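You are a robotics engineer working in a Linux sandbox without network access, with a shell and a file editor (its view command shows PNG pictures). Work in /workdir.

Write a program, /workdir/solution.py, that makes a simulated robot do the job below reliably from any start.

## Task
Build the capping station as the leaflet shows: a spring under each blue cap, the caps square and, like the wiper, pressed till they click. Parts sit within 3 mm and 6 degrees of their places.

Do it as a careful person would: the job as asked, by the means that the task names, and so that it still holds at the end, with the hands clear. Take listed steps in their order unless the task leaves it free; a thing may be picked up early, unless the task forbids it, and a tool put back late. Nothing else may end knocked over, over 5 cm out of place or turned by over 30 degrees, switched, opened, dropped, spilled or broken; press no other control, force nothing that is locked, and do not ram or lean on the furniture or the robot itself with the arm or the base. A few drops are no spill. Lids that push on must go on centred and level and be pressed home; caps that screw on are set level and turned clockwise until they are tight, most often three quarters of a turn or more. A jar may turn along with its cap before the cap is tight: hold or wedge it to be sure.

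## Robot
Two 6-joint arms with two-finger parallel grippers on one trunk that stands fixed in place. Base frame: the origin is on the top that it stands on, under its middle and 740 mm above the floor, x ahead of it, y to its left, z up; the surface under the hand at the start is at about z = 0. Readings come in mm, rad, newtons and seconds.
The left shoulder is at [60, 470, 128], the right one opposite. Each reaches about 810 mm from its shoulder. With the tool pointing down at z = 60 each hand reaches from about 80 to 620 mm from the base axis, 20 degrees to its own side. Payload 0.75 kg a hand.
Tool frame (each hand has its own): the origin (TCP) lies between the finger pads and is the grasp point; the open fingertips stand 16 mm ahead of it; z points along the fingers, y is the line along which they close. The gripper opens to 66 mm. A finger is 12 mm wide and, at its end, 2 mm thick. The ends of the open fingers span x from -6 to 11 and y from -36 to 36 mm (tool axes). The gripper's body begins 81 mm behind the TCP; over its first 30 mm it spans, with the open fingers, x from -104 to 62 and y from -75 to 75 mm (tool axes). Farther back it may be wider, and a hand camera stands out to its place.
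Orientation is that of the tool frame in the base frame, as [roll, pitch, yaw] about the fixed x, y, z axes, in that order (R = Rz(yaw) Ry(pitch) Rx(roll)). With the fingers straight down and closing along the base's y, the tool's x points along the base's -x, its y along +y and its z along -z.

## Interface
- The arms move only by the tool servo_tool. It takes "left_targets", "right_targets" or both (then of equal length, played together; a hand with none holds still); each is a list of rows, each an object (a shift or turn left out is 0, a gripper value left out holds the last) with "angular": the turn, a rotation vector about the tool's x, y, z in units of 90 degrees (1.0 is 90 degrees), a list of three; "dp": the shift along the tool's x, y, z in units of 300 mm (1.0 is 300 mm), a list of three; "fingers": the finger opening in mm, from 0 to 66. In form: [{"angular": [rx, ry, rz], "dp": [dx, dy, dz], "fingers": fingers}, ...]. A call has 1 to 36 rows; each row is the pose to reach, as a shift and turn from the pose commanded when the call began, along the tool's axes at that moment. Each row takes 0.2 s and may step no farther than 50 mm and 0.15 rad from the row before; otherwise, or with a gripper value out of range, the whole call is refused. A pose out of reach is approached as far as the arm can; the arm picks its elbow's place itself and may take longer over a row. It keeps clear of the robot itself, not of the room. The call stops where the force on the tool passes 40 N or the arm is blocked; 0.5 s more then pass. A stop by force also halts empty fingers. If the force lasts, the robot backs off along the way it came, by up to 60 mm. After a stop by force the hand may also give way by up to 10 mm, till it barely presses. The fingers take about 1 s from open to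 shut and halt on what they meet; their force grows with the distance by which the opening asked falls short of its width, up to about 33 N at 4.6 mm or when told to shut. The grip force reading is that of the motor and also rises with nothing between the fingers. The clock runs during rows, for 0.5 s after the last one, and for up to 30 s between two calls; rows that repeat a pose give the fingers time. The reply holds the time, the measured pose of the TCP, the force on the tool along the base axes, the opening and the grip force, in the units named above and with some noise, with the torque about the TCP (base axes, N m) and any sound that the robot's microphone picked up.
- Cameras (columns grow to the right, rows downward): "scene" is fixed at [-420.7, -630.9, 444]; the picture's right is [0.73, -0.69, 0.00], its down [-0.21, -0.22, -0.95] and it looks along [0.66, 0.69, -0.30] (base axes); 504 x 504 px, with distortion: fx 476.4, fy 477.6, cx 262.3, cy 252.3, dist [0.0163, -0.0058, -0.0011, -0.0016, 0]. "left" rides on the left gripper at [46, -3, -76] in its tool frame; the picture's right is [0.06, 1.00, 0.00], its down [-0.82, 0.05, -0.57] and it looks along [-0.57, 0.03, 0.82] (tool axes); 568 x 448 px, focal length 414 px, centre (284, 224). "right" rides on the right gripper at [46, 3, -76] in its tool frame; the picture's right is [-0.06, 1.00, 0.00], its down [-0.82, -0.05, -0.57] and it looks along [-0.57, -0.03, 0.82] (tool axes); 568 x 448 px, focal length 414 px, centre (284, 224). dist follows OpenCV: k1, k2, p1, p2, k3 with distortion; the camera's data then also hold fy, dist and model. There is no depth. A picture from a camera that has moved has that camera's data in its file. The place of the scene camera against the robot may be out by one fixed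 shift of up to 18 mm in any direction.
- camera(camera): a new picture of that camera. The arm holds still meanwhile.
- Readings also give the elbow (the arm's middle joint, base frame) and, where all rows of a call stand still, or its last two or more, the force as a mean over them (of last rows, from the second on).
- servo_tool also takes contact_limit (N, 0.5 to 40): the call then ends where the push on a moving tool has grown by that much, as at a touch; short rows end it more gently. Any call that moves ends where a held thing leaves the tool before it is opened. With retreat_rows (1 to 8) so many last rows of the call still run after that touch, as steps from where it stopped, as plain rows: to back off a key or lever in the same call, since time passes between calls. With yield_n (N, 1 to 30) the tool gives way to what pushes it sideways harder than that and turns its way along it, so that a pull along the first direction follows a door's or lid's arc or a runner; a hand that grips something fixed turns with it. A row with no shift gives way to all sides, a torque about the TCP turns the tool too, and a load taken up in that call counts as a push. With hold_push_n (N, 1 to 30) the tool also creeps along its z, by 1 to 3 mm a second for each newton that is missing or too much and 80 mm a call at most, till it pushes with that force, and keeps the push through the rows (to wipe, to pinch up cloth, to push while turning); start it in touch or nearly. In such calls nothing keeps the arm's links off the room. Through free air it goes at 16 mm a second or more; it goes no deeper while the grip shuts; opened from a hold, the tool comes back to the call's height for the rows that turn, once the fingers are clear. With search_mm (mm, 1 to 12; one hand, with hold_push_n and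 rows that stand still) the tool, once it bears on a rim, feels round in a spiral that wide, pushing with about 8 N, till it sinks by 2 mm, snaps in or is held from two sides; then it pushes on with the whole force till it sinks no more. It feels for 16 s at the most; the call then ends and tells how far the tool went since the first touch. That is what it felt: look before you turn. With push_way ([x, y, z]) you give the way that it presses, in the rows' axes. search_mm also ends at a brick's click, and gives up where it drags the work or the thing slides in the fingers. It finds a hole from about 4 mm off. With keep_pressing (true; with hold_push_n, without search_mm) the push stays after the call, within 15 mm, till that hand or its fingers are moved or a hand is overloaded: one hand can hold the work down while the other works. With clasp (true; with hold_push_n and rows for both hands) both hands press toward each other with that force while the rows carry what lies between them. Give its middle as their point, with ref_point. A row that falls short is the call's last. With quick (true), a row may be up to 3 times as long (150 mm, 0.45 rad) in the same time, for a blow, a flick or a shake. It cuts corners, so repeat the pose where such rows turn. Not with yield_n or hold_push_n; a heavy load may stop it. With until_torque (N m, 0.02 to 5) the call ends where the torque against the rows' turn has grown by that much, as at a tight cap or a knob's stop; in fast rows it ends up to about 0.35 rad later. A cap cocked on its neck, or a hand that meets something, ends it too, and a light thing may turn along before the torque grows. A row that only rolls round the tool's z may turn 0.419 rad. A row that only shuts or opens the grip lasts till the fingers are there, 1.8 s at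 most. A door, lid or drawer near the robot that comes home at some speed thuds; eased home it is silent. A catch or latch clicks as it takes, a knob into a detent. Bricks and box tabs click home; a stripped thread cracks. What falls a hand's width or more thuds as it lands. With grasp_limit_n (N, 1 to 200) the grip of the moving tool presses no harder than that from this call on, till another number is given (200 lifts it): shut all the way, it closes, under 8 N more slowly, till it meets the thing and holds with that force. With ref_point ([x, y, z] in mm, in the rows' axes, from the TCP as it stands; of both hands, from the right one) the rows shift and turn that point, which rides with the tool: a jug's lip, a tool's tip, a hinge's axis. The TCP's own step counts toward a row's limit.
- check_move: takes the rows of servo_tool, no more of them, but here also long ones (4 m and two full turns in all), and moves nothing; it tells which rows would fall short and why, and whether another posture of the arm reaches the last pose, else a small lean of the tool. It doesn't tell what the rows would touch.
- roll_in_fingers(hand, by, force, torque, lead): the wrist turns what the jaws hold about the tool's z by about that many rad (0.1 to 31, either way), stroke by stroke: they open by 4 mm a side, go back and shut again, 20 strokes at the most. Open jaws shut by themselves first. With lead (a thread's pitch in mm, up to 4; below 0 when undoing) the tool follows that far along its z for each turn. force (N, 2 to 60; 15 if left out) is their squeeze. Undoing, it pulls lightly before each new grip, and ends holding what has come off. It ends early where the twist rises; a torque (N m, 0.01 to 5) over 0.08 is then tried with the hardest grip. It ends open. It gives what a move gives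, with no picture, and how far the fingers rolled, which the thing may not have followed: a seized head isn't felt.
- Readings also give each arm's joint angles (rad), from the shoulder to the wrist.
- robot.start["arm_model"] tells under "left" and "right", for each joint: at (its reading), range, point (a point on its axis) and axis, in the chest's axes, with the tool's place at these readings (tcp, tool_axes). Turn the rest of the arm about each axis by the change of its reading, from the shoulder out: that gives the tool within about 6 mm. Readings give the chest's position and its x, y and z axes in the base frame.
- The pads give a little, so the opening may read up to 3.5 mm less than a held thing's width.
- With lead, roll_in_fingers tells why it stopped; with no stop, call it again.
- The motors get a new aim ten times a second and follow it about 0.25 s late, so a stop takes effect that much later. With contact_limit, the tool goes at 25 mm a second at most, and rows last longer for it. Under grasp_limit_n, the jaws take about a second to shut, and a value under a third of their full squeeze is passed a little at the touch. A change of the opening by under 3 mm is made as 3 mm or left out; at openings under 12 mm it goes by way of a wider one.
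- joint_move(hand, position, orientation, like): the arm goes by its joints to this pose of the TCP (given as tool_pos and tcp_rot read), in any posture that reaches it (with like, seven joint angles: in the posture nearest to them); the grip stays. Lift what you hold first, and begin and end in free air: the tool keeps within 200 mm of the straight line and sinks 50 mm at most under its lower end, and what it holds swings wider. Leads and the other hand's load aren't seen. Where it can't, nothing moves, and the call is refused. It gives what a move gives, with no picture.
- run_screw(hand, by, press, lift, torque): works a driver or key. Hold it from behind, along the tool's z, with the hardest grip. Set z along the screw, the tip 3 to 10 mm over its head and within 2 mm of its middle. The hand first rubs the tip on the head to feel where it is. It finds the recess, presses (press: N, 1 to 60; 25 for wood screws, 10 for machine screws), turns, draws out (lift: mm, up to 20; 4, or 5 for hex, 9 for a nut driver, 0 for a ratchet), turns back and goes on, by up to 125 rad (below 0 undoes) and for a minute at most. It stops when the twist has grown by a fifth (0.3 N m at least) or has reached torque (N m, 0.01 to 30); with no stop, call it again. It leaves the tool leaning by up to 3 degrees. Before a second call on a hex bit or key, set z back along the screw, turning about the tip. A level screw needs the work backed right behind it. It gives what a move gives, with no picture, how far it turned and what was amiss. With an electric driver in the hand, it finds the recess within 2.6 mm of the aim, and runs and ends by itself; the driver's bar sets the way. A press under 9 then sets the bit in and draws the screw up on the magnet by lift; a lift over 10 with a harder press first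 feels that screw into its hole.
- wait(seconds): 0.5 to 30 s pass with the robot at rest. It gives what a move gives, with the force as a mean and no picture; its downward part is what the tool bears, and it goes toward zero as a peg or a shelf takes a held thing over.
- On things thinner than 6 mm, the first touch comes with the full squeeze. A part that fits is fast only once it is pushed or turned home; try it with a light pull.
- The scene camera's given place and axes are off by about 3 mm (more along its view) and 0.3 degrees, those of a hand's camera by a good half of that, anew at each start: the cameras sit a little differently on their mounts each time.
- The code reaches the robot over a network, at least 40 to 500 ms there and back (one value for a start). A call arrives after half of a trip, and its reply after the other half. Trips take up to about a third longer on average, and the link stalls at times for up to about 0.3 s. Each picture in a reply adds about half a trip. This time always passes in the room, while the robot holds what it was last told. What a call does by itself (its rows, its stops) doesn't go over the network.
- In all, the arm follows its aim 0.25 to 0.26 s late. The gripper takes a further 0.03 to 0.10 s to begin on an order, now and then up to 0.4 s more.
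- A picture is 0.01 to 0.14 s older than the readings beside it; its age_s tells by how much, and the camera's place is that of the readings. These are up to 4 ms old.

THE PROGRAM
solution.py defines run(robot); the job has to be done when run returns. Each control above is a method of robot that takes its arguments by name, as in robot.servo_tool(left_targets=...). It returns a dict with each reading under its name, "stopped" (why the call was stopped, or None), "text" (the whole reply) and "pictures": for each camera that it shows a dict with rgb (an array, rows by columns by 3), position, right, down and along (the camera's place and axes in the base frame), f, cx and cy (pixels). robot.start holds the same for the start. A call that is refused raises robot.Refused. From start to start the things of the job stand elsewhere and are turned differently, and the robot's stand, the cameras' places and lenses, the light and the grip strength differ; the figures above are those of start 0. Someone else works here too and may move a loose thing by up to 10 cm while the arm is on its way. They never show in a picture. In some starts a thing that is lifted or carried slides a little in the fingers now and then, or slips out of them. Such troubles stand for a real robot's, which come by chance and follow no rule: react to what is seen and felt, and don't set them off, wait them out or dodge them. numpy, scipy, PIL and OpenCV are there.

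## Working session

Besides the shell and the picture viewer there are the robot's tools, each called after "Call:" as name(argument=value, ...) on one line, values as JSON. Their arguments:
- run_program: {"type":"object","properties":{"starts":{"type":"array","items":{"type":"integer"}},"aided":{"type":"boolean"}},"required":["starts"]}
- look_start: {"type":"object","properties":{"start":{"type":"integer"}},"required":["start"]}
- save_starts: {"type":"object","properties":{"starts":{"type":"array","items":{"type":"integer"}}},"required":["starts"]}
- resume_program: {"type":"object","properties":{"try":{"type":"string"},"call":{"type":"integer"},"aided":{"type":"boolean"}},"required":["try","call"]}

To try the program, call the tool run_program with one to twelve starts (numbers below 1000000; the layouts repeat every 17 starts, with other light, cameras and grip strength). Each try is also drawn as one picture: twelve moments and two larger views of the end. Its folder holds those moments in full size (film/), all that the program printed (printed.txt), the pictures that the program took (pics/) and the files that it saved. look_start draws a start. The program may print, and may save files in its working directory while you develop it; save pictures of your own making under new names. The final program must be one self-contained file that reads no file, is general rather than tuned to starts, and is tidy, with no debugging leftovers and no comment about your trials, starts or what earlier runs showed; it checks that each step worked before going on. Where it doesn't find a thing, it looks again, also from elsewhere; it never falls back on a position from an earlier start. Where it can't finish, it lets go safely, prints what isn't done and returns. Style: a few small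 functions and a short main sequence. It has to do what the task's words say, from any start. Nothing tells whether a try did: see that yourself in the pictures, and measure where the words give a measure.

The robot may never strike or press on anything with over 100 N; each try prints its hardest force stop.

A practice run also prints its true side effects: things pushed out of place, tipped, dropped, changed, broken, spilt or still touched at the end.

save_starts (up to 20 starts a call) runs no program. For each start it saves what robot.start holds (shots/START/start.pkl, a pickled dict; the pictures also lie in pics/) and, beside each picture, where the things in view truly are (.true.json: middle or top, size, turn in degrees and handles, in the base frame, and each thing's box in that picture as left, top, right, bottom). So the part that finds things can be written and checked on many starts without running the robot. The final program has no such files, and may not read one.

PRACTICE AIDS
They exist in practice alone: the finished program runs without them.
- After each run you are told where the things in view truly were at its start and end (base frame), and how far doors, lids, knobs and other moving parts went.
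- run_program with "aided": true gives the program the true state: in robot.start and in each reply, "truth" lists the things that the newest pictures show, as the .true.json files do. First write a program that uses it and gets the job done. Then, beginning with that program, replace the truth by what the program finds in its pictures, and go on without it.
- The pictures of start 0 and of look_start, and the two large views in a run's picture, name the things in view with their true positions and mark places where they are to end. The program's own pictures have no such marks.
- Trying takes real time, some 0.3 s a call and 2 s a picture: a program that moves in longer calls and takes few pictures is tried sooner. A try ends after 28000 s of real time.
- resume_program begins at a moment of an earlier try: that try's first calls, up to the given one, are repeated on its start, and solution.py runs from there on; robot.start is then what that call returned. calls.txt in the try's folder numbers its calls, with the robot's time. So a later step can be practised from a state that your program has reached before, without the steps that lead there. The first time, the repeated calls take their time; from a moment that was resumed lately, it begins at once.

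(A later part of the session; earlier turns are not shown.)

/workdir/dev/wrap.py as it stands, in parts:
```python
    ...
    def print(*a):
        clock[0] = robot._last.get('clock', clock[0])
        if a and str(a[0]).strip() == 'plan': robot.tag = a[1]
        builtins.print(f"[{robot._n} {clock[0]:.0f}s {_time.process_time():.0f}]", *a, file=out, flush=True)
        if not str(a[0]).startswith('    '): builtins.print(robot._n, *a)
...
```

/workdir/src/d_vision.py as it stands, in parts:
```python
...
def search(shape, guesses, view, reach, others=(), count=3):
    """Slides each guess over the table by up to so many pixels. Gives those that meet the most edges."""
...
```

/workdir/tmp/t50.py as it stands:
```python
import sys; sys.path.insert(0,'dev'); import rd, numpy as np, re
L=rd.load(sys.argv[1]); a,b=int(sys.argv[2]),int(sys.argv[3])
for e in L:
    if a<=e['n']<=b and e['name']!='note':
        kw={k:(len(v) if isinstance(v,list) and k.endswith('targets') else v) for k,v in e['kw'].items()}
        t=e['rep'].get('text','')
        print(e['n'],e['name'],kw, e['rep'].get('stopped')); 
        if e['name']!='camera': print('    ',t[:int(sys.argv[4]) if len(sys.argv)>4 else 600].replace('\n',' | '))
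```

Call:
run_program(starts=[206,207,209,210,212,213,214,217,218,219,220], aided=true)

```text
start 206: the program ran to its end; ended at 1334 s after 498 calls; force stops 0; side effects: none; picture: runs/025_start206/film.png
truly, at the start (base frame, mm): lift gear middle [433.0, -60.0, 11.0], turned 149.0 degrees; waste ink pad middle [337.0, 447.0, 17.0], turned 144.0 degrees; spittoon funnel middle [240.0, 224.0, 15.0], turned 106.0 degrees; cap sled middle [359.0, 242.0, 17.0], turned 68.0 degrees; cap spring middle [159.0, -126.0, 8.0], turned -139.0 degrees; cap spring middle [308.0, 32.0, 18.0], turned -138.0 degrees; cap spring middle [93.0, -62.0, 8.0], turned 109.0 degrees; cap spring middle [475.0, -304.0, 8.0], turned 129.0 degrees; nozzle wiper middle [235.0, 436.0, 16.0], turned -95.0 degrees; nozzle cap middle [378.0, -130.0, 9.0], turned 125.0 degrees; nozzle cap middle [425.0, -190.0, 9.0], turned -154.0 degrees; nozzle cap middle [524.0, -202.0, 9.0], turned 165.0 degrees; peg strip middle [375.0, -255.0, 8.0], turned -90.0 degrees; station leaflet middle [626.0, 57.0, 133.0], turned -88.0 degrees
truly, at the end (base frame, mm): lift gear middle [249.0, -19.0, 21.0], turned 179.0 degrees; spittoon funnel middle [285.0, 107.0, 45.0], turned 90.0 degrees; cap sled middle [289.0, -19.0, 36.0], turned 90.0 degrees; cap spring middle [289.0, -31.0, 39.0], turned -110.0 degrees; cap spring middle [289.0, -7.0, 39.0], turned 156.0 degrees; cap spring middle [289.0, 17.0, 39.0], turned 128.0 degrees; cap spring middle [289.0, -56.0, 39.0], turned -172.0 degrees; nozzle wiper middle [285.0, 63.0, 26.0], turned -90.0 degrees; nozzle cap middle [289.0, -7.0, 55.0], turned -90.0 degrees; nozzle cap middle [289.0, -31.0, 55.0], turned 90.0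 degrees; nozzle cap middle [289.0, 17.0, 55.0], turned -90.0 degrees; nozzle cap middle [289.0, -55.0, 55.0], turned 90.0 degrees; peg strip middle [375.0, -255.0, 8.0], turned -90.0 degrees
494 The capping station is built.

start 207: the program ran to its end; ended at 1210 s after 476 calls; force stops 0; side effects: none; picture: runs/025_start207/film.png
truly, at the start (base frame, mm): lift gear middle [106.0, -61.0, 11.0], turned -157.0 degrees; waste ink pad middle [28.0, 198.0, 17.0], turned -146.0 degrees; spittoon funnel middle [37.0, 99.0, 15.0], turned 123.0 degrees; cap sled middle [442.0, 358.0, 17.0], turned 97.0 degrees; cap spring middle [353.0, -102.0, 8.0], turned -159.0 degrees; cap spring middle [369.0, -16.0, 8.0], turned 97.0 degrees; cap spring middle [327.0, 110.0, 8.0], turned 93.0 degrees; nozzle wiper middle [202.0, 232.0, 16.0], turned 7.0 degrees; nozzle cap middle [142.0, -119.0, 9.0], turned -173.0 degrees; nozzle cap middle [389.0, -279.0, 9.0], turned 14.0 degrees; nozzle cap middle [337.0, 27.0, 9.0], turned 97.0 degrees; nozzle cap middle [231.0, -151.0, 9.0], turned 93.0 degrees; peg strip middle [325.0, -255.0, 8.0], turned -90.0 degrees; station leaflet middle [554.0, -16.0, 133.0], turned -85.0 degrees
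truly, at the end (base frame, mm): lift gear middle [199.0, -19.0, 21.0], turned -158.0 degrees; spittoon funnel middle [234.0, 106.0, 45.0], turned 90.0 degrees; cap sled middle [239.0, -20.0, 36.0], turned 90.0 degrees; cap spring middle [238.0, -31.0, 39.0], turned 102.0 degrees; cap spring middle [238.0, -56.0, 39.0], turned 94.0 degrees; nozzle wiper middle [235.0, 63.0, 26.0], turned -90.0 degrees; nozzle cap middle [239.0, -56.0, 55.0], turned -90.0 degrees; nozzle cap middle [239.0, 16.0, 55.0], turned 90.0 degrees; nozzle cap middle [239.0, -8.0, 55.0], turned 90.0 degrees; nozzle cap middle [239.0, -32.0, 55.0], turned 90.0 degrees; peg strip middle [325.0, -255.0, 8.0], turned -90.0 degrees
472 The capping station is built.

start 209: the program ran to its end; ended at 1276 s after 520 calls; force stops 0; side effects: none; picture: runs/025_start209/film.png
truly, at the start (base frame, mm): lift gear middle [190.0, -238.0, 11.0], turned 53.0 degrees; waste ink pad middle [254.0, 335.0, 17.0], turned 121.0 degrees; spittoon funnel middle [264.0, 508.0, 15.0], turned 169.0 degrees; cap sled middle [356.0, 406.0, 17.0], turned -92.0 degrees; cap spring middle [237.0, -89.0, 8.0], turned 58.0 degrees; cap spring middle [213.0, 91.0, 18.0], turned -144.0 degrees; cap spring middle [60.0, -244.0, 8.0], turned -124.0 degrees; cap spring middle [77.0, -349.0, 8.0], turned -162.0 degrees; nozzle wiper middle [317.0, 214.0, 16.0], turned -174.0 degrees; nozzle cap middle [282.0, 96.0, 9.0], turned 125.0 degrees; nozzle cap middle [413.0, -170.0, 9.0], turned 171.0 degrees; nozzle cap middle [351.0, -18.0, 9.0], turned -1.0 degrees; nozzle cap middle [414.0, -234.0, 9.0], turned 71.0 degrees; station leaflet middle [535.0, 147.0, 133.0], turned -90.0 degrees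; peg strip middle [275.0, -205.0, 8.0], turned -90.0 degrees
truly, at the end (base frame, mm): lift gear middle [149.0, 31.0, 21.0], turned 76.0 degrees; waste ink pad middle [185.0, 157.0, 27.0], turned 90.0 degrees; spittoon funnel middle [185.0, 157.0, 45.0], turned 90.0 degrees; cap sled middle [189.0, 31.0, 36.0], turned -90.0 degrees; cap spring middle [189.0, 43.0, 39.0], turned 82.0 degrees; cap spring middle [189.0, 20.0, 39.0], turned -142.0 degrees; cap spring middle [189.0, -4.0, 39.0], turned 107.0 degrees; nozzle wiper middle [185.0, 113.0, 26.0], turned 90.0 degrees; nozzle cap middle [189.0, 67.0, 55.0], turned 90.0 degrees; nozzle cap middle [189.0, 19.0, 55.0], turned -90.0 degrees; nozzle cap middle [189.0, -5.0, 55.0], turned 91.0 degrees; nozzle cap middle [189.0, 43.0, 55.0], turned 90.0 degrees; peg strip middle [275.0, -205.0, 8.0], turned -90.0 degrees; station leaflet middle [535.0, 147.0, 133.0], turned -90.0 degrees
516 The capping station is built.

start 210: the program ran to its end; ended at 1310 s after 528 calls; force stops 0; side effects: none; picture: runs/025_start210/film.png
truly, at the start (base frame, mm): lift gear middle [415.0, -85.0, 11.0], turned 157.0 degrees; waste ink pad middle [413.0, 62.0, 17.0], turned 133.0 degrees; spittoon funnel middle [93.0, 63.0, 15.0], turned -34.0 degrees; cap sled middle [377.0, 270.0, 17.0], turned 70.0 degrees; cap spring middle [487.0, -206.0, 8.0], turned 29.0 degrees; cap spring middle [199.0, 8.0, 6.0], turned 95.0 degrees; cap spring middle [217.0, -136.0, 14.0], turned 33.0 degrees; cap spring middle [395.0, -170.0, 8.0], turned 11.0 degrees; nozzle wiper middle [286.0, 185.0, 16.0], turned -40.0 degrees; nozzle cap middle [225.0, -261.0, 9.0], turned -62.0 degrees; nozzle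 cap middle [279.0, -306.0, 9.0], turned 101.0 degrees; nozzle cap middle [326.0, -386.0, 9.0], turned 116.0 degrees; nozzle cap middle [140.0, -325.0, 9.0], turned 132.0 degrees; peg strip middle [375.0, -305.0, 8.0], turned -90.0 degrees; station leaflet middle [624.0, 22.0, 133.0], turned -91.0 degrees
truly, at the end (base frame, mm): lift gear middle [249.0, -69.0, 21.0], turned -173.0 degrees; spittoon funnel middle [284.0, 58.0, 45.0], turned -90.0 degrees; cap sled middle [289.0, -69.0, 36.0], turned 90.0 degrees; cap spring middle [289.0, -105.0, 39.0], turned -32.0 degrees; nozzle wiper middle [285.0, 13.0, 26.0], turned -90.0 degrees; nozzle cap middle [289.0, -57.0, 55.0], turned -90.0 degrees; nozzle cap middle [289.0, -33.0, 55.0], turned 90.0 degrees; nozzle cap middle [289.0, -81.0, 55.0], turned -90.0 degrees; nozzle cap middle [289.0, -105.0, 55.0], turned -89.0 degrees; peg strip middle [375.0, -305.0, 8.0], turned -90.0 degrees
524 The capping station is built.

start 212: the program ran to its end; ended at 1178 s after 484 calls; force stops 0; side effects: none; picture: runs/025_start212/film.png
truly, at the start (base frame, mm): lift gear middle [146.0, -164.0, 11.0], turned 4.0 degrees; waste ink pad middle [409.0, 185.0, 17.0], turned -13.0 degrees; spittoon funnel middle [88.0, 167.0, 15.0], turned -118.0 degrees; cap sled middle [423.0, 31.0, 17.0], turned 51.0 degrees; cap spring middle [556.0, -325.0, 8.0], turned -9.0 degrees; cap spring middle [322.0, -306.0, 8.0], turned -13.0 degrees; cap spring middle [422.0, -138.0, 8.0], turned -102.0 degrees; nozzle wiper middle [422.0, 262.0, 16.0], turned -125.0 degrees; nozzle cap middle [335.0, -449.0, 9.0], turned -91.0 degrees; nozzle cap middle [283.0, -175.0, 9.0], turned -179.0 degrees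; nozzle cap middle [467.0, -133.0, 9.0], turned 153.0 degrees; nozzle cap middle [90.0, -332.0, 9.0], turned -23.0 degrees; peg strip middle [375.0, -255.0, 8.0], turned -90.0 degrees
truly, at the end (base frame, mm): lift gear middle [249.0, -19.0, 21.0], turned 6.0 degrees; spittoon funnel middle [285.0, 107.0, 45.0], turned -90.0 degrees; cap sled middle [289.0, -20.0, 36.0], turned -90.0 degrees; nozzle wiper middle [285.0, 63.0, 26.0], turned 90.0 degrees; nozzle cap middle [289.0, -8.0, 55.0], turned -90.0 degrees; nozzle cap middle [289.0, 16.0, 55.0], turned -90.0 degrees; nozzle cap middle [289.0, -32.0, 55.0], turned 90.0 degrees; nozzle cap middle [289.0, -56.0, 55.0], turned -90.0 degrees; peg strip middle [375.0, -255.0, 8.0], turned -90.0 degrees
480 The capping station is built.

start 213: the program ran to its end; ended at 1228 s after 477 calls; force stops 0; side effects: none; picture: runs/025_start213/film.png
truly, at the start (base frame, mm): lift gear middle [410.0, -247.0, 11.0], turned 73.0 degrees; waste ink pad middle [371.0, 19.0, 17.0], turned -28.0 degrees; spittoon funnel middle [386.0, 118.0, 15.0], turned -107.0 degrees; cap sled middle [315.0, 404.0, 17.0], turned 60.0 degrees; cap spring middle [341.0, -162.0, 8.0], turned -66.0 degrees; cap spring middle [389.0, -55.0, 8.0], turned 69.0 degrees; cap spring middle [136.0, -97.0, 8.0], turned 99.0 degrees; nozzle wiper middle [294.0, 265.0, 16.0], turned -53.0 degrees; nozzle cap middle [187.0, -244.0, 9.0], turned -174.0 degrees; nozzle cap middle [250.0, -274.0, 9.0], turned -79.0 degrees; nozzle cap middle [148.0, -289.0, 9.0], turned 25.0 degrees; nozzle cap middle [436.0, -91.0, 9.0], turned -131.0 degrees; station leaflet middle [578.0, -53.0, 133.0], turned -92.0 degrees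; peg strip middle [325.0, -305.0, 8.0], turned -90.0 degrees
truly, at the end (base frame, mm): lift gear middle [199.0, -69.0, 21.0], turned 98.0 degrees; waste ink pad middle [235.0, 57.0, 27.0], turned 90.0 degrees; spittoon funnel middle [235.0, 57.0, 45.0], turned -90.0 degrees; cap sled middle [239.0, -69.0, 36.0], turned 90.0 degrees; cap spring middle [239.0, -105.0, 39.0], turned 85.0 degrees; cap spring middle [239.0, -82.0, 39.0], turned 104.0 degrees; cap spring middle [239.0, -34.0, 39.0], turned 141.0 degrees; nozzle wiper middle [235.0, 13.0, 26.0], turned -90.0 degrees; nozzle cap middle [239.0, -81.0, 55.0], turned -90.0 degrees; nozzle cap middle [239.0, -57.0, 55.0], turned -89.0 degrees; nozzle cap middle [239.0, -33.0, 55.0], turned 90.0 degrees; nozzle cap middle [239.0, -105.0, 55.0], turned -90.0 degrees; peg strip middle [325.0, -305.0, 8.0], turned -90.0 degrees
399 The cap was pressed down, but no click was heard.
473 The capping station is built.

start 214: the program ran to its end; ended at 1252 s after 508 calls; force stops 0; side effects: none; picture: runs/025_start214/film.png
truly, at the start (base frame, mm): waste ink pad middle [333.0, 298.0, 17.0], turned -82.0 degrees; spittoon funnel middle [107.0, 293.0, 15.0], turned 109.0 degrees; cap sled middle [423.0, 401.0, 17.0], turned 143.0 degrees; cap spring middle [387.0, 43.0, 8.0], turned 64.0 degrees; cap spring middle [273.0, -229.0, 8.0], turned 65.0 degrees; cap spring middle [401.0, -265.0, 6.0], turned -141.0 degrees; nozzle wiper middle [443.0, 34.0, 16.0], turned -172.0 degrees; nozzle cap middle [317.0, -381.0, 9.0], turned -83.0 degrees; nozzle cap middle [231.0, -101.0, 9.0], turned -29.0 degrees; nozzle cap middle [402.0, 131.0, 9.0], turned 75.0 degrees; nozzle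 cap middle [218.0, -297.0, 9.0], turned -85.0 degrees; station leaflet middle [603.0, 99.0, 133.0], turned -86.0 degrees; peg strip middle [394.0, -209.0, 8.0], turned -55.0 degrees
truly, at the end (base frame, mm): lift gear middle [249.0, 31.0, 21.0], turned -146.0 degrees; spittoon funnel middle [285.0, 158.0, 45.0], turned -90.0 degrees; cap sled middle [289.0, 31.0, 36.0], turned 90.0 degrees; cap spring middle [289.0, 66.0, 39.0], turned 46.0 degrees; cap spring middle [288.0, 18.0, 39.0], turned 114.0 degrees; cap spring middle [289.0, -5.0, 39.0], turned -7.0 degrees; cap spring middle [289.0, 43.0, 39.0], turned 172.0 degrees; nozzle wiper middle [285.0, 113.0, 27.0], turned -90.0 degrees; nozzle cap middle [289.0, 19.0, 55.0], turned -89.0 degrees; nozzle cap middle [289.0, -5.0, 55.0], turned -90.0 degrees; nozzle cap middle [289.0, 67.0, 55.0], turned 90.0 degrees; nozzle cap middle [289.0, 43.0, 55.0], turned -90.0 degrees; peg strip middle [394.0, -209.0, 8.0], turned -55.0 degrees
235 The wiper was pressed down, but no click was heard.
504 The capping station is built.

start 217: the program ran to its end; ended at 1131 s after 449 calls; force stops 0; side effects: none; picture: runs/025_start217/film.png
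truly, at the start (base frame, mm): lift gear middle [201.0, -163.0, 11.0], turned 31.0 degrees; waste ink pad middle [188.0, 374.0, 17.0], turned -15.0 degrees; spittoon funnel middle [418.0, 185.0, 15.0], turned -51.0 degrees; cap sled middle [287.0, 280.0, 17.0], turned 179.0 degrees; cap spring middle [353.0, -411.0, 8.0], turned 31.0 degrees; cap spring middle [408.0, 108.0, 8.0], turned 142.0 degrees; cap spring middle [169.0, -42.0, 8.0], turned -114.0 degrees; nozzle wiper middle [432.0, 24.0, 16.0], turned -30.0 degrees; nozzle cap middle [32.0, -190.0, 9.0], turned 100.0 degrees; nozzle cap middle [443.0, -77.0, 9.0], turned 73.0 degrees; nozzle cap middle [445.0, -165.0, 9.0], turned -122.0 degrees; peg strip middle [375.0, -255.0, 8.0], turned -90.0 degrees; station leaflet middle [607.0, -20.0, 133.0], turned -95.0 degrees
truly, at the end (base frame, mm): lift gear middle [249.0, -19.0, 21.0], turned 19.0 degrees; spittoon funnel middle [285.0, 108.0, 45.0], turned -90.0 degrees; cap sled middle [289.0, -19.0, 36.0], turned 90.0 degrees; cap spring middle [288.0, -55.0, 39.0], turned -60.0 degrees; cap spring middle [288.0, 17.0, 39.0], turned 109.0 degrees; nozzle wiper middle [285.0, 63.0, 26.0], turned 90.0 degrees; nozzle cap middle [289.0, 17.0, 55.0], turned 90.0 degrees; nozzle cap middle [289.0, -55.0, 55.0], turned 90.0 degrees; nozzle cap middle [289.0, -31.0, 55.0], turned -90.0 degrees; nozzle cap middle [289.0, -7.0, 55.0], turned -90.0 degrees; peg strip middle [375.0, -255.0, 8.0], turned -90.0 degrees
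445 The capping station is built.

start 218: the program ran to its end; ended at 1521 s after 551 calls; force stops 0; side effects: none; picture: runs/025_start218/film.png
truly, at the start (base frame, mm): lift gear middle [126.0, -290.0, 11.0], turned 131.0 degrees; waste ink pad middle [390.0, 117.0, 17.0], turned 2.0 degrees; spittoon funnel middle [262.0, 226.0, 15.0], turned 167.0 degrees; cap sled middle [392.0, 322.0, 17.0], turned 161.0 degrees; cap spring middle [434.0, -223.0, 6.0], turned 101.0 degrees; cap spring middle [306.0, -56.0, 18.0], turned -145.0 degrees; cap spring middle [357.0, -300.0, 8.0], turned 14.0 degrees; nozzle wiper middle [184.0, 280.0, 16.0], turned -158.0 degrees; nozzle cap middle [248.0, -153.0, 9.0], turned 44.0 degrees; nozzle cap middle [414.0, -415.0, 9.0], turned 128.0 degrees; nozzle cap middle [207.0, -216.0, 9.0], turned -59.0 degrees; nozzle cap middle [303.0, -168.0, 9.0], turned -59.0 degrees; peg strip middle [453.0, -189.0, 8.0], turned -71.0 degrees; station leaflet middle [624.0, 29.0, 133.0], turned -90.0 degrees
truly, at the end (base frame, mm): lift gear middle [249.0, -19.0, 21.0], turned 143.0 degrees; waste ink pad middle [285.0, 107.0, 27.0], turned 90.0 degrees; spittoon funnel middle [285.0, 107.0, 45.0], turned -90.0 degrees; cap sled middle [289.0, -19.0, 36.0], turned 90.0 degrees; cap spring middle [289.0, -55.0, 39.0], turned 26.0 degrees; nozzle wiper middle [285.0, 63.0, 26.0], turned 90.0 degrees; nozzle cap middle [289.0, 17.0, 55.0], turned 90.0 degrees; nozzle cap middle [289.0, -55.0, 55.0], turned 90.0 degrees; nozzle cap middle [289.0, -7.0, 55.0], turned -89.0 degrees; nozzle cap middle [289.0, -31.0, 55.0], turned -90.0 degrees; peg strip middle [453.0, -189.0, 8.0], turned -71.0 degrees
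457 The cap was pressed down, but no click was heard.
491 Trying again: the cap or something beside it has moved
546 The capping station is built.

start 219: the program ran to its end; ended at 1167 s after 482 calls; force stops 0; side effects: none; picture: runs/025_start219/film.png
truly, at the start (base frame, mm): lift gear middle [380.0, -112.0, 11.0], turned -148.0 degrees; waste ink pad middle [442.0, 122.0, 17.0], turned 23.0 degrees; spittoon funnel middle [86.0, 293.0, 15.0], turned 111.0 degrees; cap sled middle [218.0, 235.0, 17.0], turned -72.0 degrees; cap spring middle [195.0, -119.0, 8.0], turned 120.0 degrees; cap spring middle [438.0, -20.0, 8.0], turned -139.0 degrees; cap spring middle [189.0, -384.0, 8.0], turned 33.0 degrees; cap spring middle [475.0, -131.0, 8.0], turned 139.0 degrees; nozzle wiper middle [485.0, 331.0, 16.0], turned 17.0 degrees; nozzle cap middle [88.0, -268.0, 9.0], turned 71.0 degrees; nozzle cap middle [176.0, -306.0, 9.0], turned -42.0 degrees; nozzle cap middle [82.0, -179.0, 9.0], turned -154.0 degrees; nozzle cap middle [436.0, -354.0, 9.0], turned 63.0 degrees; peg strip middle [375.0, -255.0, 8.0], turned -90.0 degrees
truly, at the end (base frame, mm): lift gear middle [249.0, -19.0, 21.0], turned -143.0 degrees; waste ink pad middle [285.0, 107.0, 27.0], turned 90.0 degrees; spittoon funnel middle [285.0, 107.0, 45.0], turned -90.0 degrees; cap sled middle [289.0, -19.0, 36.0], turned -90.0 degrees; nozzle wiper middle [285.0, 63.0, 26.0], turned -90.0 degrees; nozzle cap middle [289.0, 17.0, 55.0], turned 90.0 degrees; nozzle cap middle [289.0, -55.0, 55.0], turned -90.0 degrees; nozzle cap middle [289.0, -31.0, 55.0], turned -91.0 degrees; nozzle cap middle [289.0, -7.0, 55.0], turned 90.0 degrees; peg strip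 middle [375.0, -255.0, 8.0], turned -90.0 degrees
478 The capping station is built.

start 220: the program ran to its end; ended at 1318 s after 486 calls; force stops 0; side effects: none; picture: runs/025_start220/film.png
truly, at the start (base frame, mm): lift gear middle [242.0, -194.0, 11.0], turned -92.0 degrees; waste ink pad middle [433.0, 419.0, 17.0], turned 140.0 degrees; spittoon funnel middle [160.0, 300.0, 15.0], turned -45.0 degrees; cap sled middle [347.0, 307.0, 17.0], turned 89.0 degrees; cap spring middle [277.0, -44.0, 14.0], turned 108.0 degrees; cap spring middle [180.0, -234.0, 8.0], turned 32.0 degrees; cap spring middle [420.0, -188.0, 8.0], turned -99.0 degrees; cap spring middle [371.0, -35.0, 8.0], turned 173.0 degrees; nozzle wiper middle [272.0, 382.0, 16.0], turned -22.0 degrees; nozzle cap middle [428.0, -233.0, 9.0], turned -30.0 degrees; nozzle cap middle [455.0, -19.0, 9.0], turned 164.0 degrees; nozzle cap middle [398.0, 49.0, 9.0], turned -54.0 degrees; nozzle cap middle [509.0, -343.0, 9.0], turned 4.0 degrees; peg strip middle [375.0, -205.0, 8.0], turned -90.0 degrees; station leaflet middle [597.0, 54.0, 133.0], turned -92.0 degrees
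truly, at the end (base frame, mm): lift gear middle [249.0, 31.0, 21.0], turned -79.0 degrees; spittoon funnel middle [285.0, 157.0, 45.0], turned 90.0 degrees; cap sled middle [289.0, 31.0, 36.0], turned 90.0 degrees; cap spring middle [289.0, -5.0, 39.0], turned 22.0 degrees; cap spring middle [289.0, 42.0, 39.0], turned -51.0 degrees; cap spring middle [289.0, 19.0, 39.0], turned 178.0 degrees; nozzle wiper middle [285.0, 113.0, 26.0], turned -90.0 degrees; nozzle cap middle [289.0, 19.0, 55.0], turned 90.0 degrees; nozzle cap middle [289.0, -5.0, 55.0], turned -91.0 degrees; nozzle cap middle [289.0, 67.0, 55.0], turned -90.0 degrees; nozzle cap middle [289.0, 43.0, 55.0], turned -90.0 degrees; peg strip middle [375.0, -205.0, 8.0], turned -90.0 degrees
481 The capping station is built.
```

```bash
cd /workdir; cat tmp/t54.py | head -20; python tmp/t54.py 025_start213 025_start214 025_start218 025_start206 | cut -c1-250; for s in "213 37[5-9]|38[0-9]|39[0-9]|40[0-9]" "214 21[0-9]|22[0-9]|23[0-9]|240" "218 43[3-9]|44[0-9]|45[0-9]|46[0-3]"; do set -- $s; echo $1; grep -E "^\[($2) " runs/025_start$1/debug.txt | grep -v -E "settle|is it" | cut -c1-140; done
```

```text
import sys,glob; sys.path.insert(0,'dev'); import rd, numpy as np, re
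for run in sys.argv[1:]:
    L=rd.load(run); print('==',run,[(e['n'],e['name'],e['rep']['heard']) for e in L if e['rep'].get('heard')])
== 025_start213 [(222, 'servo_tool', 'snap'), (420, 'servo_tool', 'snap'), (443, 'servo_tool', 'snap'), (467, 'servo_tool', 'snap')]
== 025_start214 [(423, 'servo_tool', 'snap'), (452, 'servo_tool', 'snap'), (475, 'servo_tool', 'snap'), (498, 'servo_tool', 'snap')]
== 025_start218 [(249, 'servo_tool', 'snap'), (483, 'servo_tool', 'snap'), (516, 'servo_tool', 'snap'), (540, 'servo_tool', 'snap')]
== 025_start206 [(260, 'servo_tool', 'snap'), (418, 'servo_tool', 'snap'), (441, 'servo_tool', 'snap'), (464, 'servo_tool', 'snap'), (488, 'servo_tool', 'snap')]
213
[375 997s 79]     at grasp [-0.65 -0.23  1.85  0.25  0.12 -0.01] opening 27.4
[378 997s 80]     in hand 0.83 [ 0.06  0.22  1.21  0.18 -0.09  0.05] 0.8 26.9
[378 997s 80]     station 0.72 [-0.11 -0.05 -0.05 -0.08 -0.19  0.31]
[383 1021s 80]     down 3.5 [ 0.23 -0.5   2.98] 1.8 False
[384 1023s 80]     down -3 [-0.12 -0.97  1.6 ] 10.6 False
[385 1023s 81]     in hand 0.76 [-0.65  0.    1.93  0.24  0.36  0.15] 0.76 26.9
[386 1026s 81]     press 13 [241.43 -28.29  69.56] 15.8 False
[387 1028s 81]     press 18 [241.44 -28.37  69.58] 20.6 False
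[388 1029s 81]     press 24 [241.54 -28.47  69.68] 24.4 False
[389 1031s 81]     press 30 [241.54 -28.47  69.68] 30.7 False
[393 1039s 81]     press 13 [241.42 -28.46  69.67] 15.9 False
[394 1040s 81]     press 18 [241.52 -28.53  69.7 ] 20.0 False
[395 1042s 81]     press 24 [241.63 -28.51  69.83] 25.9 False
[396 1043s 81]     press 30 [241.63 -28.61  69.83] 32.8 False
[399 1050s 81] The cap was pressed down, but no click was heard.
[404 1050s 81]     check 0.97 [ 0.3  -0.23  0.5  -0.09  0.06 -0.27]
[404 1050s 81]     plan cap True right [ 252.35 -272.9     0.  ] 28 46 1.5 0
[406 1050s 81]     see cap 0.95 [ 0.16 -0.16 -0.09 -0.05  0.    0.32]
214
[210 570s 56]     at grasp [ 1.81  0.8  -3.37 -0.21  0.45  0.16] opening 38.8
[213 570s 57]     in hand 0.87 [-0.53  0.06 -1.14 -0.18  0.02 -0.16] 0.62 38.8
[213 570s 57]     station 0.81 [-0.03  0.63 -0.23  0.02  0.14 -0.02]
[217 590s 57]     down 5.5 [-0.28  0.56  7.91] 3.6 False
[218 596s 57]     stir 2.5 [0.51 0.75 4.57] 1.2 False
[219 598s 57]     down 1.0 [0.54 1.16 3.12] 2.4 False
[220 600s 57]     down -3 [0.39 1.06 0.67] 7.6 False
[221 600s 58]     in hand 0.88 [ 0.08  0.09 -1.19 -0.14 -1.79  0.05] 0.83 38.8
[222 602s 58]     press 13 [278.65 106.74  34.99] 14.8 False
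[223 603s 58]     press 18 [278.63 106.73  34.86] 22.3 False
[224 605s 58]     press 24 [278.63 106.73  34.86] 27.6 False
[225 606s 58]     press 30 [278.6  106.72  34.75] 32.4 False
[229 614s 58]     press 13 [278.74 106.6   35.39] 14.2 False
[230 616s 58]     press 18 [278.73 106.6   35.27] 19.9 False
[231 617s 58]     press 24 [278.62 106.59  35.17] 23.7 False
[232 618s 58]     press 30 [278.62 106.59  35.17] 32.7 False
[235 625s 58] The wiper was pressed down, but no click was heard.
[240 625s 58]     check 0.93 [0.3  0.58 1.45 0.07 0.45 0.5 ]
[240 625s 58]     plan sled True left [416.59 399.58   0.  ] 40 58 1.9 0
218
[435 1224s 86]     in hand 0.83 [-0.49  0.04 -0.35  0.28 -0.48  0.4 ] 0.83 27.3
[435 1224s 86]     station 0.73 [ 0.    0.43  0.21 -0.1  -0.08 -0.12]
[441 1252s 86]     down 3.5 [-0.78  0.15  2.87] 1.3 False
[442 1254s 86]     down -3 [-1.   -0.62  0.88] 9.6 False
[443 1254s 87]     in hand 0.76 [-0.37  0.06  0.75 -0.04  0.18 -0.1 ] 0.75 27.3
[444 1257s 87]     press 13 [287.19  22.28  65.35] 15.8 False
[445 1259s 87]     press 18 [287.19  22.28  65.35] 20.3 False
[446 1260s 87]     press 24 [287.09  22.17  65.25] 26.7 False
[447 1262s 87]     press 30 [286.98  22.18  63.24] 30.7 False
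[451 1271s 87]     press 13 [286.97  23.18  62.94] 16.2 False
[452 1273s 87]     press 18 [286.96  23.18  62.93] 21.4 False
[453 1274s 87]     press 24 [286.96  23.18  62.93] 27.6 False
[454 1276s 87]     press 30 [286.96  23.18  62.82] 31.1 False
[457 1284s 87] The cap was pressed down, but no click was heard.
[462 1284s 87]     check 0.9 [ 0.46 -0.11 -1.36 -0.05 -0.23  0.28]
[462 1284s 87]     plan cap True right [ 206.46 -214.07    0.  ] 28 46 1.5 0
```

```bash
cd /workdir; python - <<'E'
import re,glob,numpy as np,collections
A=collections.defaultdict(list); C=collections.defaultdict(list)
for f in sorted(glob.glob('/workdir/runs/02[45]*/debug.txt')):
    g=None
    for l in open(f):
        if ' plan ' in l: part=l.split('plan ')[1].split()[0]; g=None
        m=re.search(r'at grasp \[(.*?)\]',l)
        if m: g=float(m[1].split()[2]); gx=float(m[1].split()[0]); 
        if m and part=='spring': A[part].append((g,0,gx))
        m=re.search(r'in hand ([\d.]+) \[(.*?)\]',l)
        if m and g is not None: A[part].append((g,float(m[2].split()[2]),gx)); g=None
        m=re.search(r'check ([\d.]+) \[(.*?)\]',l)
        if m: C[part].append([float(m[1])]+[float(x) for x in m[2].split()])
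np.set_printoptions(precision=1,suppress=True,linewidth=200)
for k,v in A.items():
    v=np.array(v); print(k,len(v),'z',np.percentile(v[:,0],(0,10,50,90,100)),'total',np.percentile(v[:,0]+v[:,1],(0,10,50,90,100)),'x',np.percentile(v[:,2],(0,10,50,90,100)))
for k,v in C.items():
    v=np.array(v); print(k,len(v),'match',np.percentile(v[:,0],(0,10,50)).round(2).tolist(),'z',np.percentile(v[:,3],(0,10,50,90,100)),'xy max',abs(v[:,1:3]).max(0),'tilt',abs(v[:,4:6]).max(0))
E
python tmp/t50.py 025_start214 204 212 | cut -c1-200; grep -h "press " runs/02[45]*/debug.txt | grep True | awk '{print $5}' | sort | uniq -c;  python tmp/t51.py $(cd runs; ls -d 025*) | cut -c1-220
```

```text
gear 21 z [-1.2 -1.1 -0.1  1.6  2.8] total [-2.1 -0.8  0.3  2.2  3.4] x [-1.6 -1.4 -0.7  0.6  1.5]
pad 22 z [-3.3 -2.1  0.3  1.4  2.8] total [-3.5 -1.9  0.6  1.5  2.8] x [-0.8 -0.5  0.3  0.9  1.3]
funnel 21 z [-1.4 -1.   0.5  2.3  3.1] total [-1.7 -0.7  0.2  2.1  2.9] x [-1.7 -1.5 -0.   0.5  2.3]
wiper 22 z [-3.4 -0.9  0.2  2.   2.5] total [-4.5 -0.4  0.8  2.6  3.5] x [-2.6 -1.2 -0.4  0.6  1.8]
sled 22 z [-2.4 -1.1 -0.1  1.2  1.3] total [-1.7 -0.8  0.2  1.4  1.6] x [-1.9 -1.2 -0.2  0.6  1. ]
spring 106 z [-3.3 -1.4  0.1  1.3  2. ] total [-3.3 -1.4  0.1  1.3  2. ] x [-2.9 -2.  -0.6  0.5  1.8]
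cap 87 z [-3.2 -1.   0.6  1.8  4. ] total [-3.4 -1.1  0.7  2.4  6. ] x [-2.6 -1.5 -0.4  0.5  2. ]
gear 21 match [0.66, 0.95, 0.98] z [-0.9 -0.7 -0.1  0.5  0.9] xy max [0.7 0.6] tilt [0.4 0.4]
pad 21 match [0.91, 0.95, 0.97] z [-0.4 -0.3  0.2  0.6  1.3] xy max [0.7 0.6] tilt [0.7 0.7]
funnel 22 match [0.69, 0.84, 0.92] z [-0.6 -0.3 -0.   0.1  0.7] xy max [1.1 2.3] tilt [5.9 0.3]
wiper 22 match [0.67, 0.78, 0.84] z [-0.8 -0.7  0.1  1.   3.9] xy max [0.6 1.7] tilt [4.7 0.8]
sled 21 match [0.9, 0.91, 0.95] z [-0.5 -0.4  0.3  0.7  0.9] xy max [0.9 1.1] tilt [0.4 0.3]
spring 85 match [0.44, 0.66, 0.82] z [-1.9 -0.9 -0.1  0.7  1.1] xy max [1.3 1.3] tilt [2.5 3.3]
cap 83 match [0.79, 0.86, 0.91] z [-2.  -0.5  0.3  0.9  1.9] xy max [0.7 1.1] tilt [1.  0.8]
204 servo_tool {'left_targets': 12} None
     clock: 559.3 | left_tool_pos: [436.6, 29.4, 51.0] | left_tcp_rot: [3.114, -0.001, 0.164] | left_wrist_force: [-5.0, 5.6, -0.5] | left_moment: [-0.04, -0.01, 0.1] | left_opening: 58.0 | left_finge
205 servo_tool {'left_targets': 11} None
     clock: 562.1 | left_tool_pos: [437.1, 27.7, 56.5] | left_tcp_rot: [3.1, -0.007, 0.164] | left_wrist_force: [-1.6, 1.1, 1.4] | left_moment: [-0.01, 0.06, 0.05] | left_opening: 58.0 | left_finger_f
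206 camera {'camera': 'left'} None
207 servo_tool {'left_targets': 17, 'contact_limit': 15} None
     clock: 566.7 | left_tool_pos: [436.6, 28.6, 26.4] | left_tcp_rot: [3.105, -0.004, 0.166] | left_wrist_force: [-0.4, -0.8, -0.2] | left_moment: [-0.03, -0.02, 0.06] | left_opening: 58.0 | left_fin
208 servo_tool {'left_targets': 4} None
     clock: 568.2 | left_tool_pos: [435.2, 29.1, 25.1] | left_tcp_rot: [3.108, 0.001, 0.166] | left_wrist_force: [-2.8, 1.9, -0.8] | left_moment: [0.02, -0.04, 0.05] | left_opening: 58.0 | left_finger
209 servo_tool {'left_targets': 1, 'grasp_limit_n': 200} None
     clock: 569.7 | left_tool_pos: [435.6, 28.9, 26.6] | left_tcp_rot: [3.106, 0.0, 0.166] | left_wrist_force: [-4.0, 4.9, -0.7] | left_mean force: [-1.23, 1.2, -0.28] | left_moment: [-0.02, -0.02, 0.
210 servo_tool {'left_targets': 15} None
     clock: 573.4 | left_tool_pos: [434.9, 29.4, 71.8] | left_tcp_rot: [3.105, 0.001, 0.164] | left_wrist_force: [-1.6, 1.3, -2.3] | left_moment: [-0.02, -0.06, -0.03] | left_opening: 38.8 | left_fing
211 servo_tool {'left_targets': 28} None
     clock: 579.8 | left_tool_pos: [283.1, 102.3, 67.2] | left_tcp_rot: [3.136, 0.057, 1.604] | left_wrist_force: [0.2, -0.5, 0.6] | left_moment: [0.09, -0.02, 0.0] | left_opening: 38.8 | left_finger_
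212 camera {'camera': 'left'} None
     53 13
      2 18
== 025_start206 498
== 025_start207 476
== 025_start209 520
146 servo_tool [('left_targets', 27)] stopped in row 26 (left hand): the force on the tool changed by as much as was asked; the commanded pose now lies on the row's line, as far along as the tool got
385 servo_tool [('right_targets', 27)] stopped in row 24 (right hand): the force on the tool changed by as much as was asked; the commanded pose now lies on the row's line, as far along as the tool got
== 025_start210 528
490 servo_tool [('right_targets', 27)] stopped in row 27 (right hand): the force on the tool changed by as much as was asked; the commanded pose now lies on the row's line, as far along as the tool got
== 025_start212 484
== 025_start213 477
== 025_start214 508
== 025_start217 449
== 025_start218 551
141 servo_tool [('right_targets', 25)] stopped in row 25 (right hand): the force on the tool changed by as much as was asked; the commanded pose now lies on the row's line, as far along as the tool got
== 025_start219 482
== 025_start220 486
```

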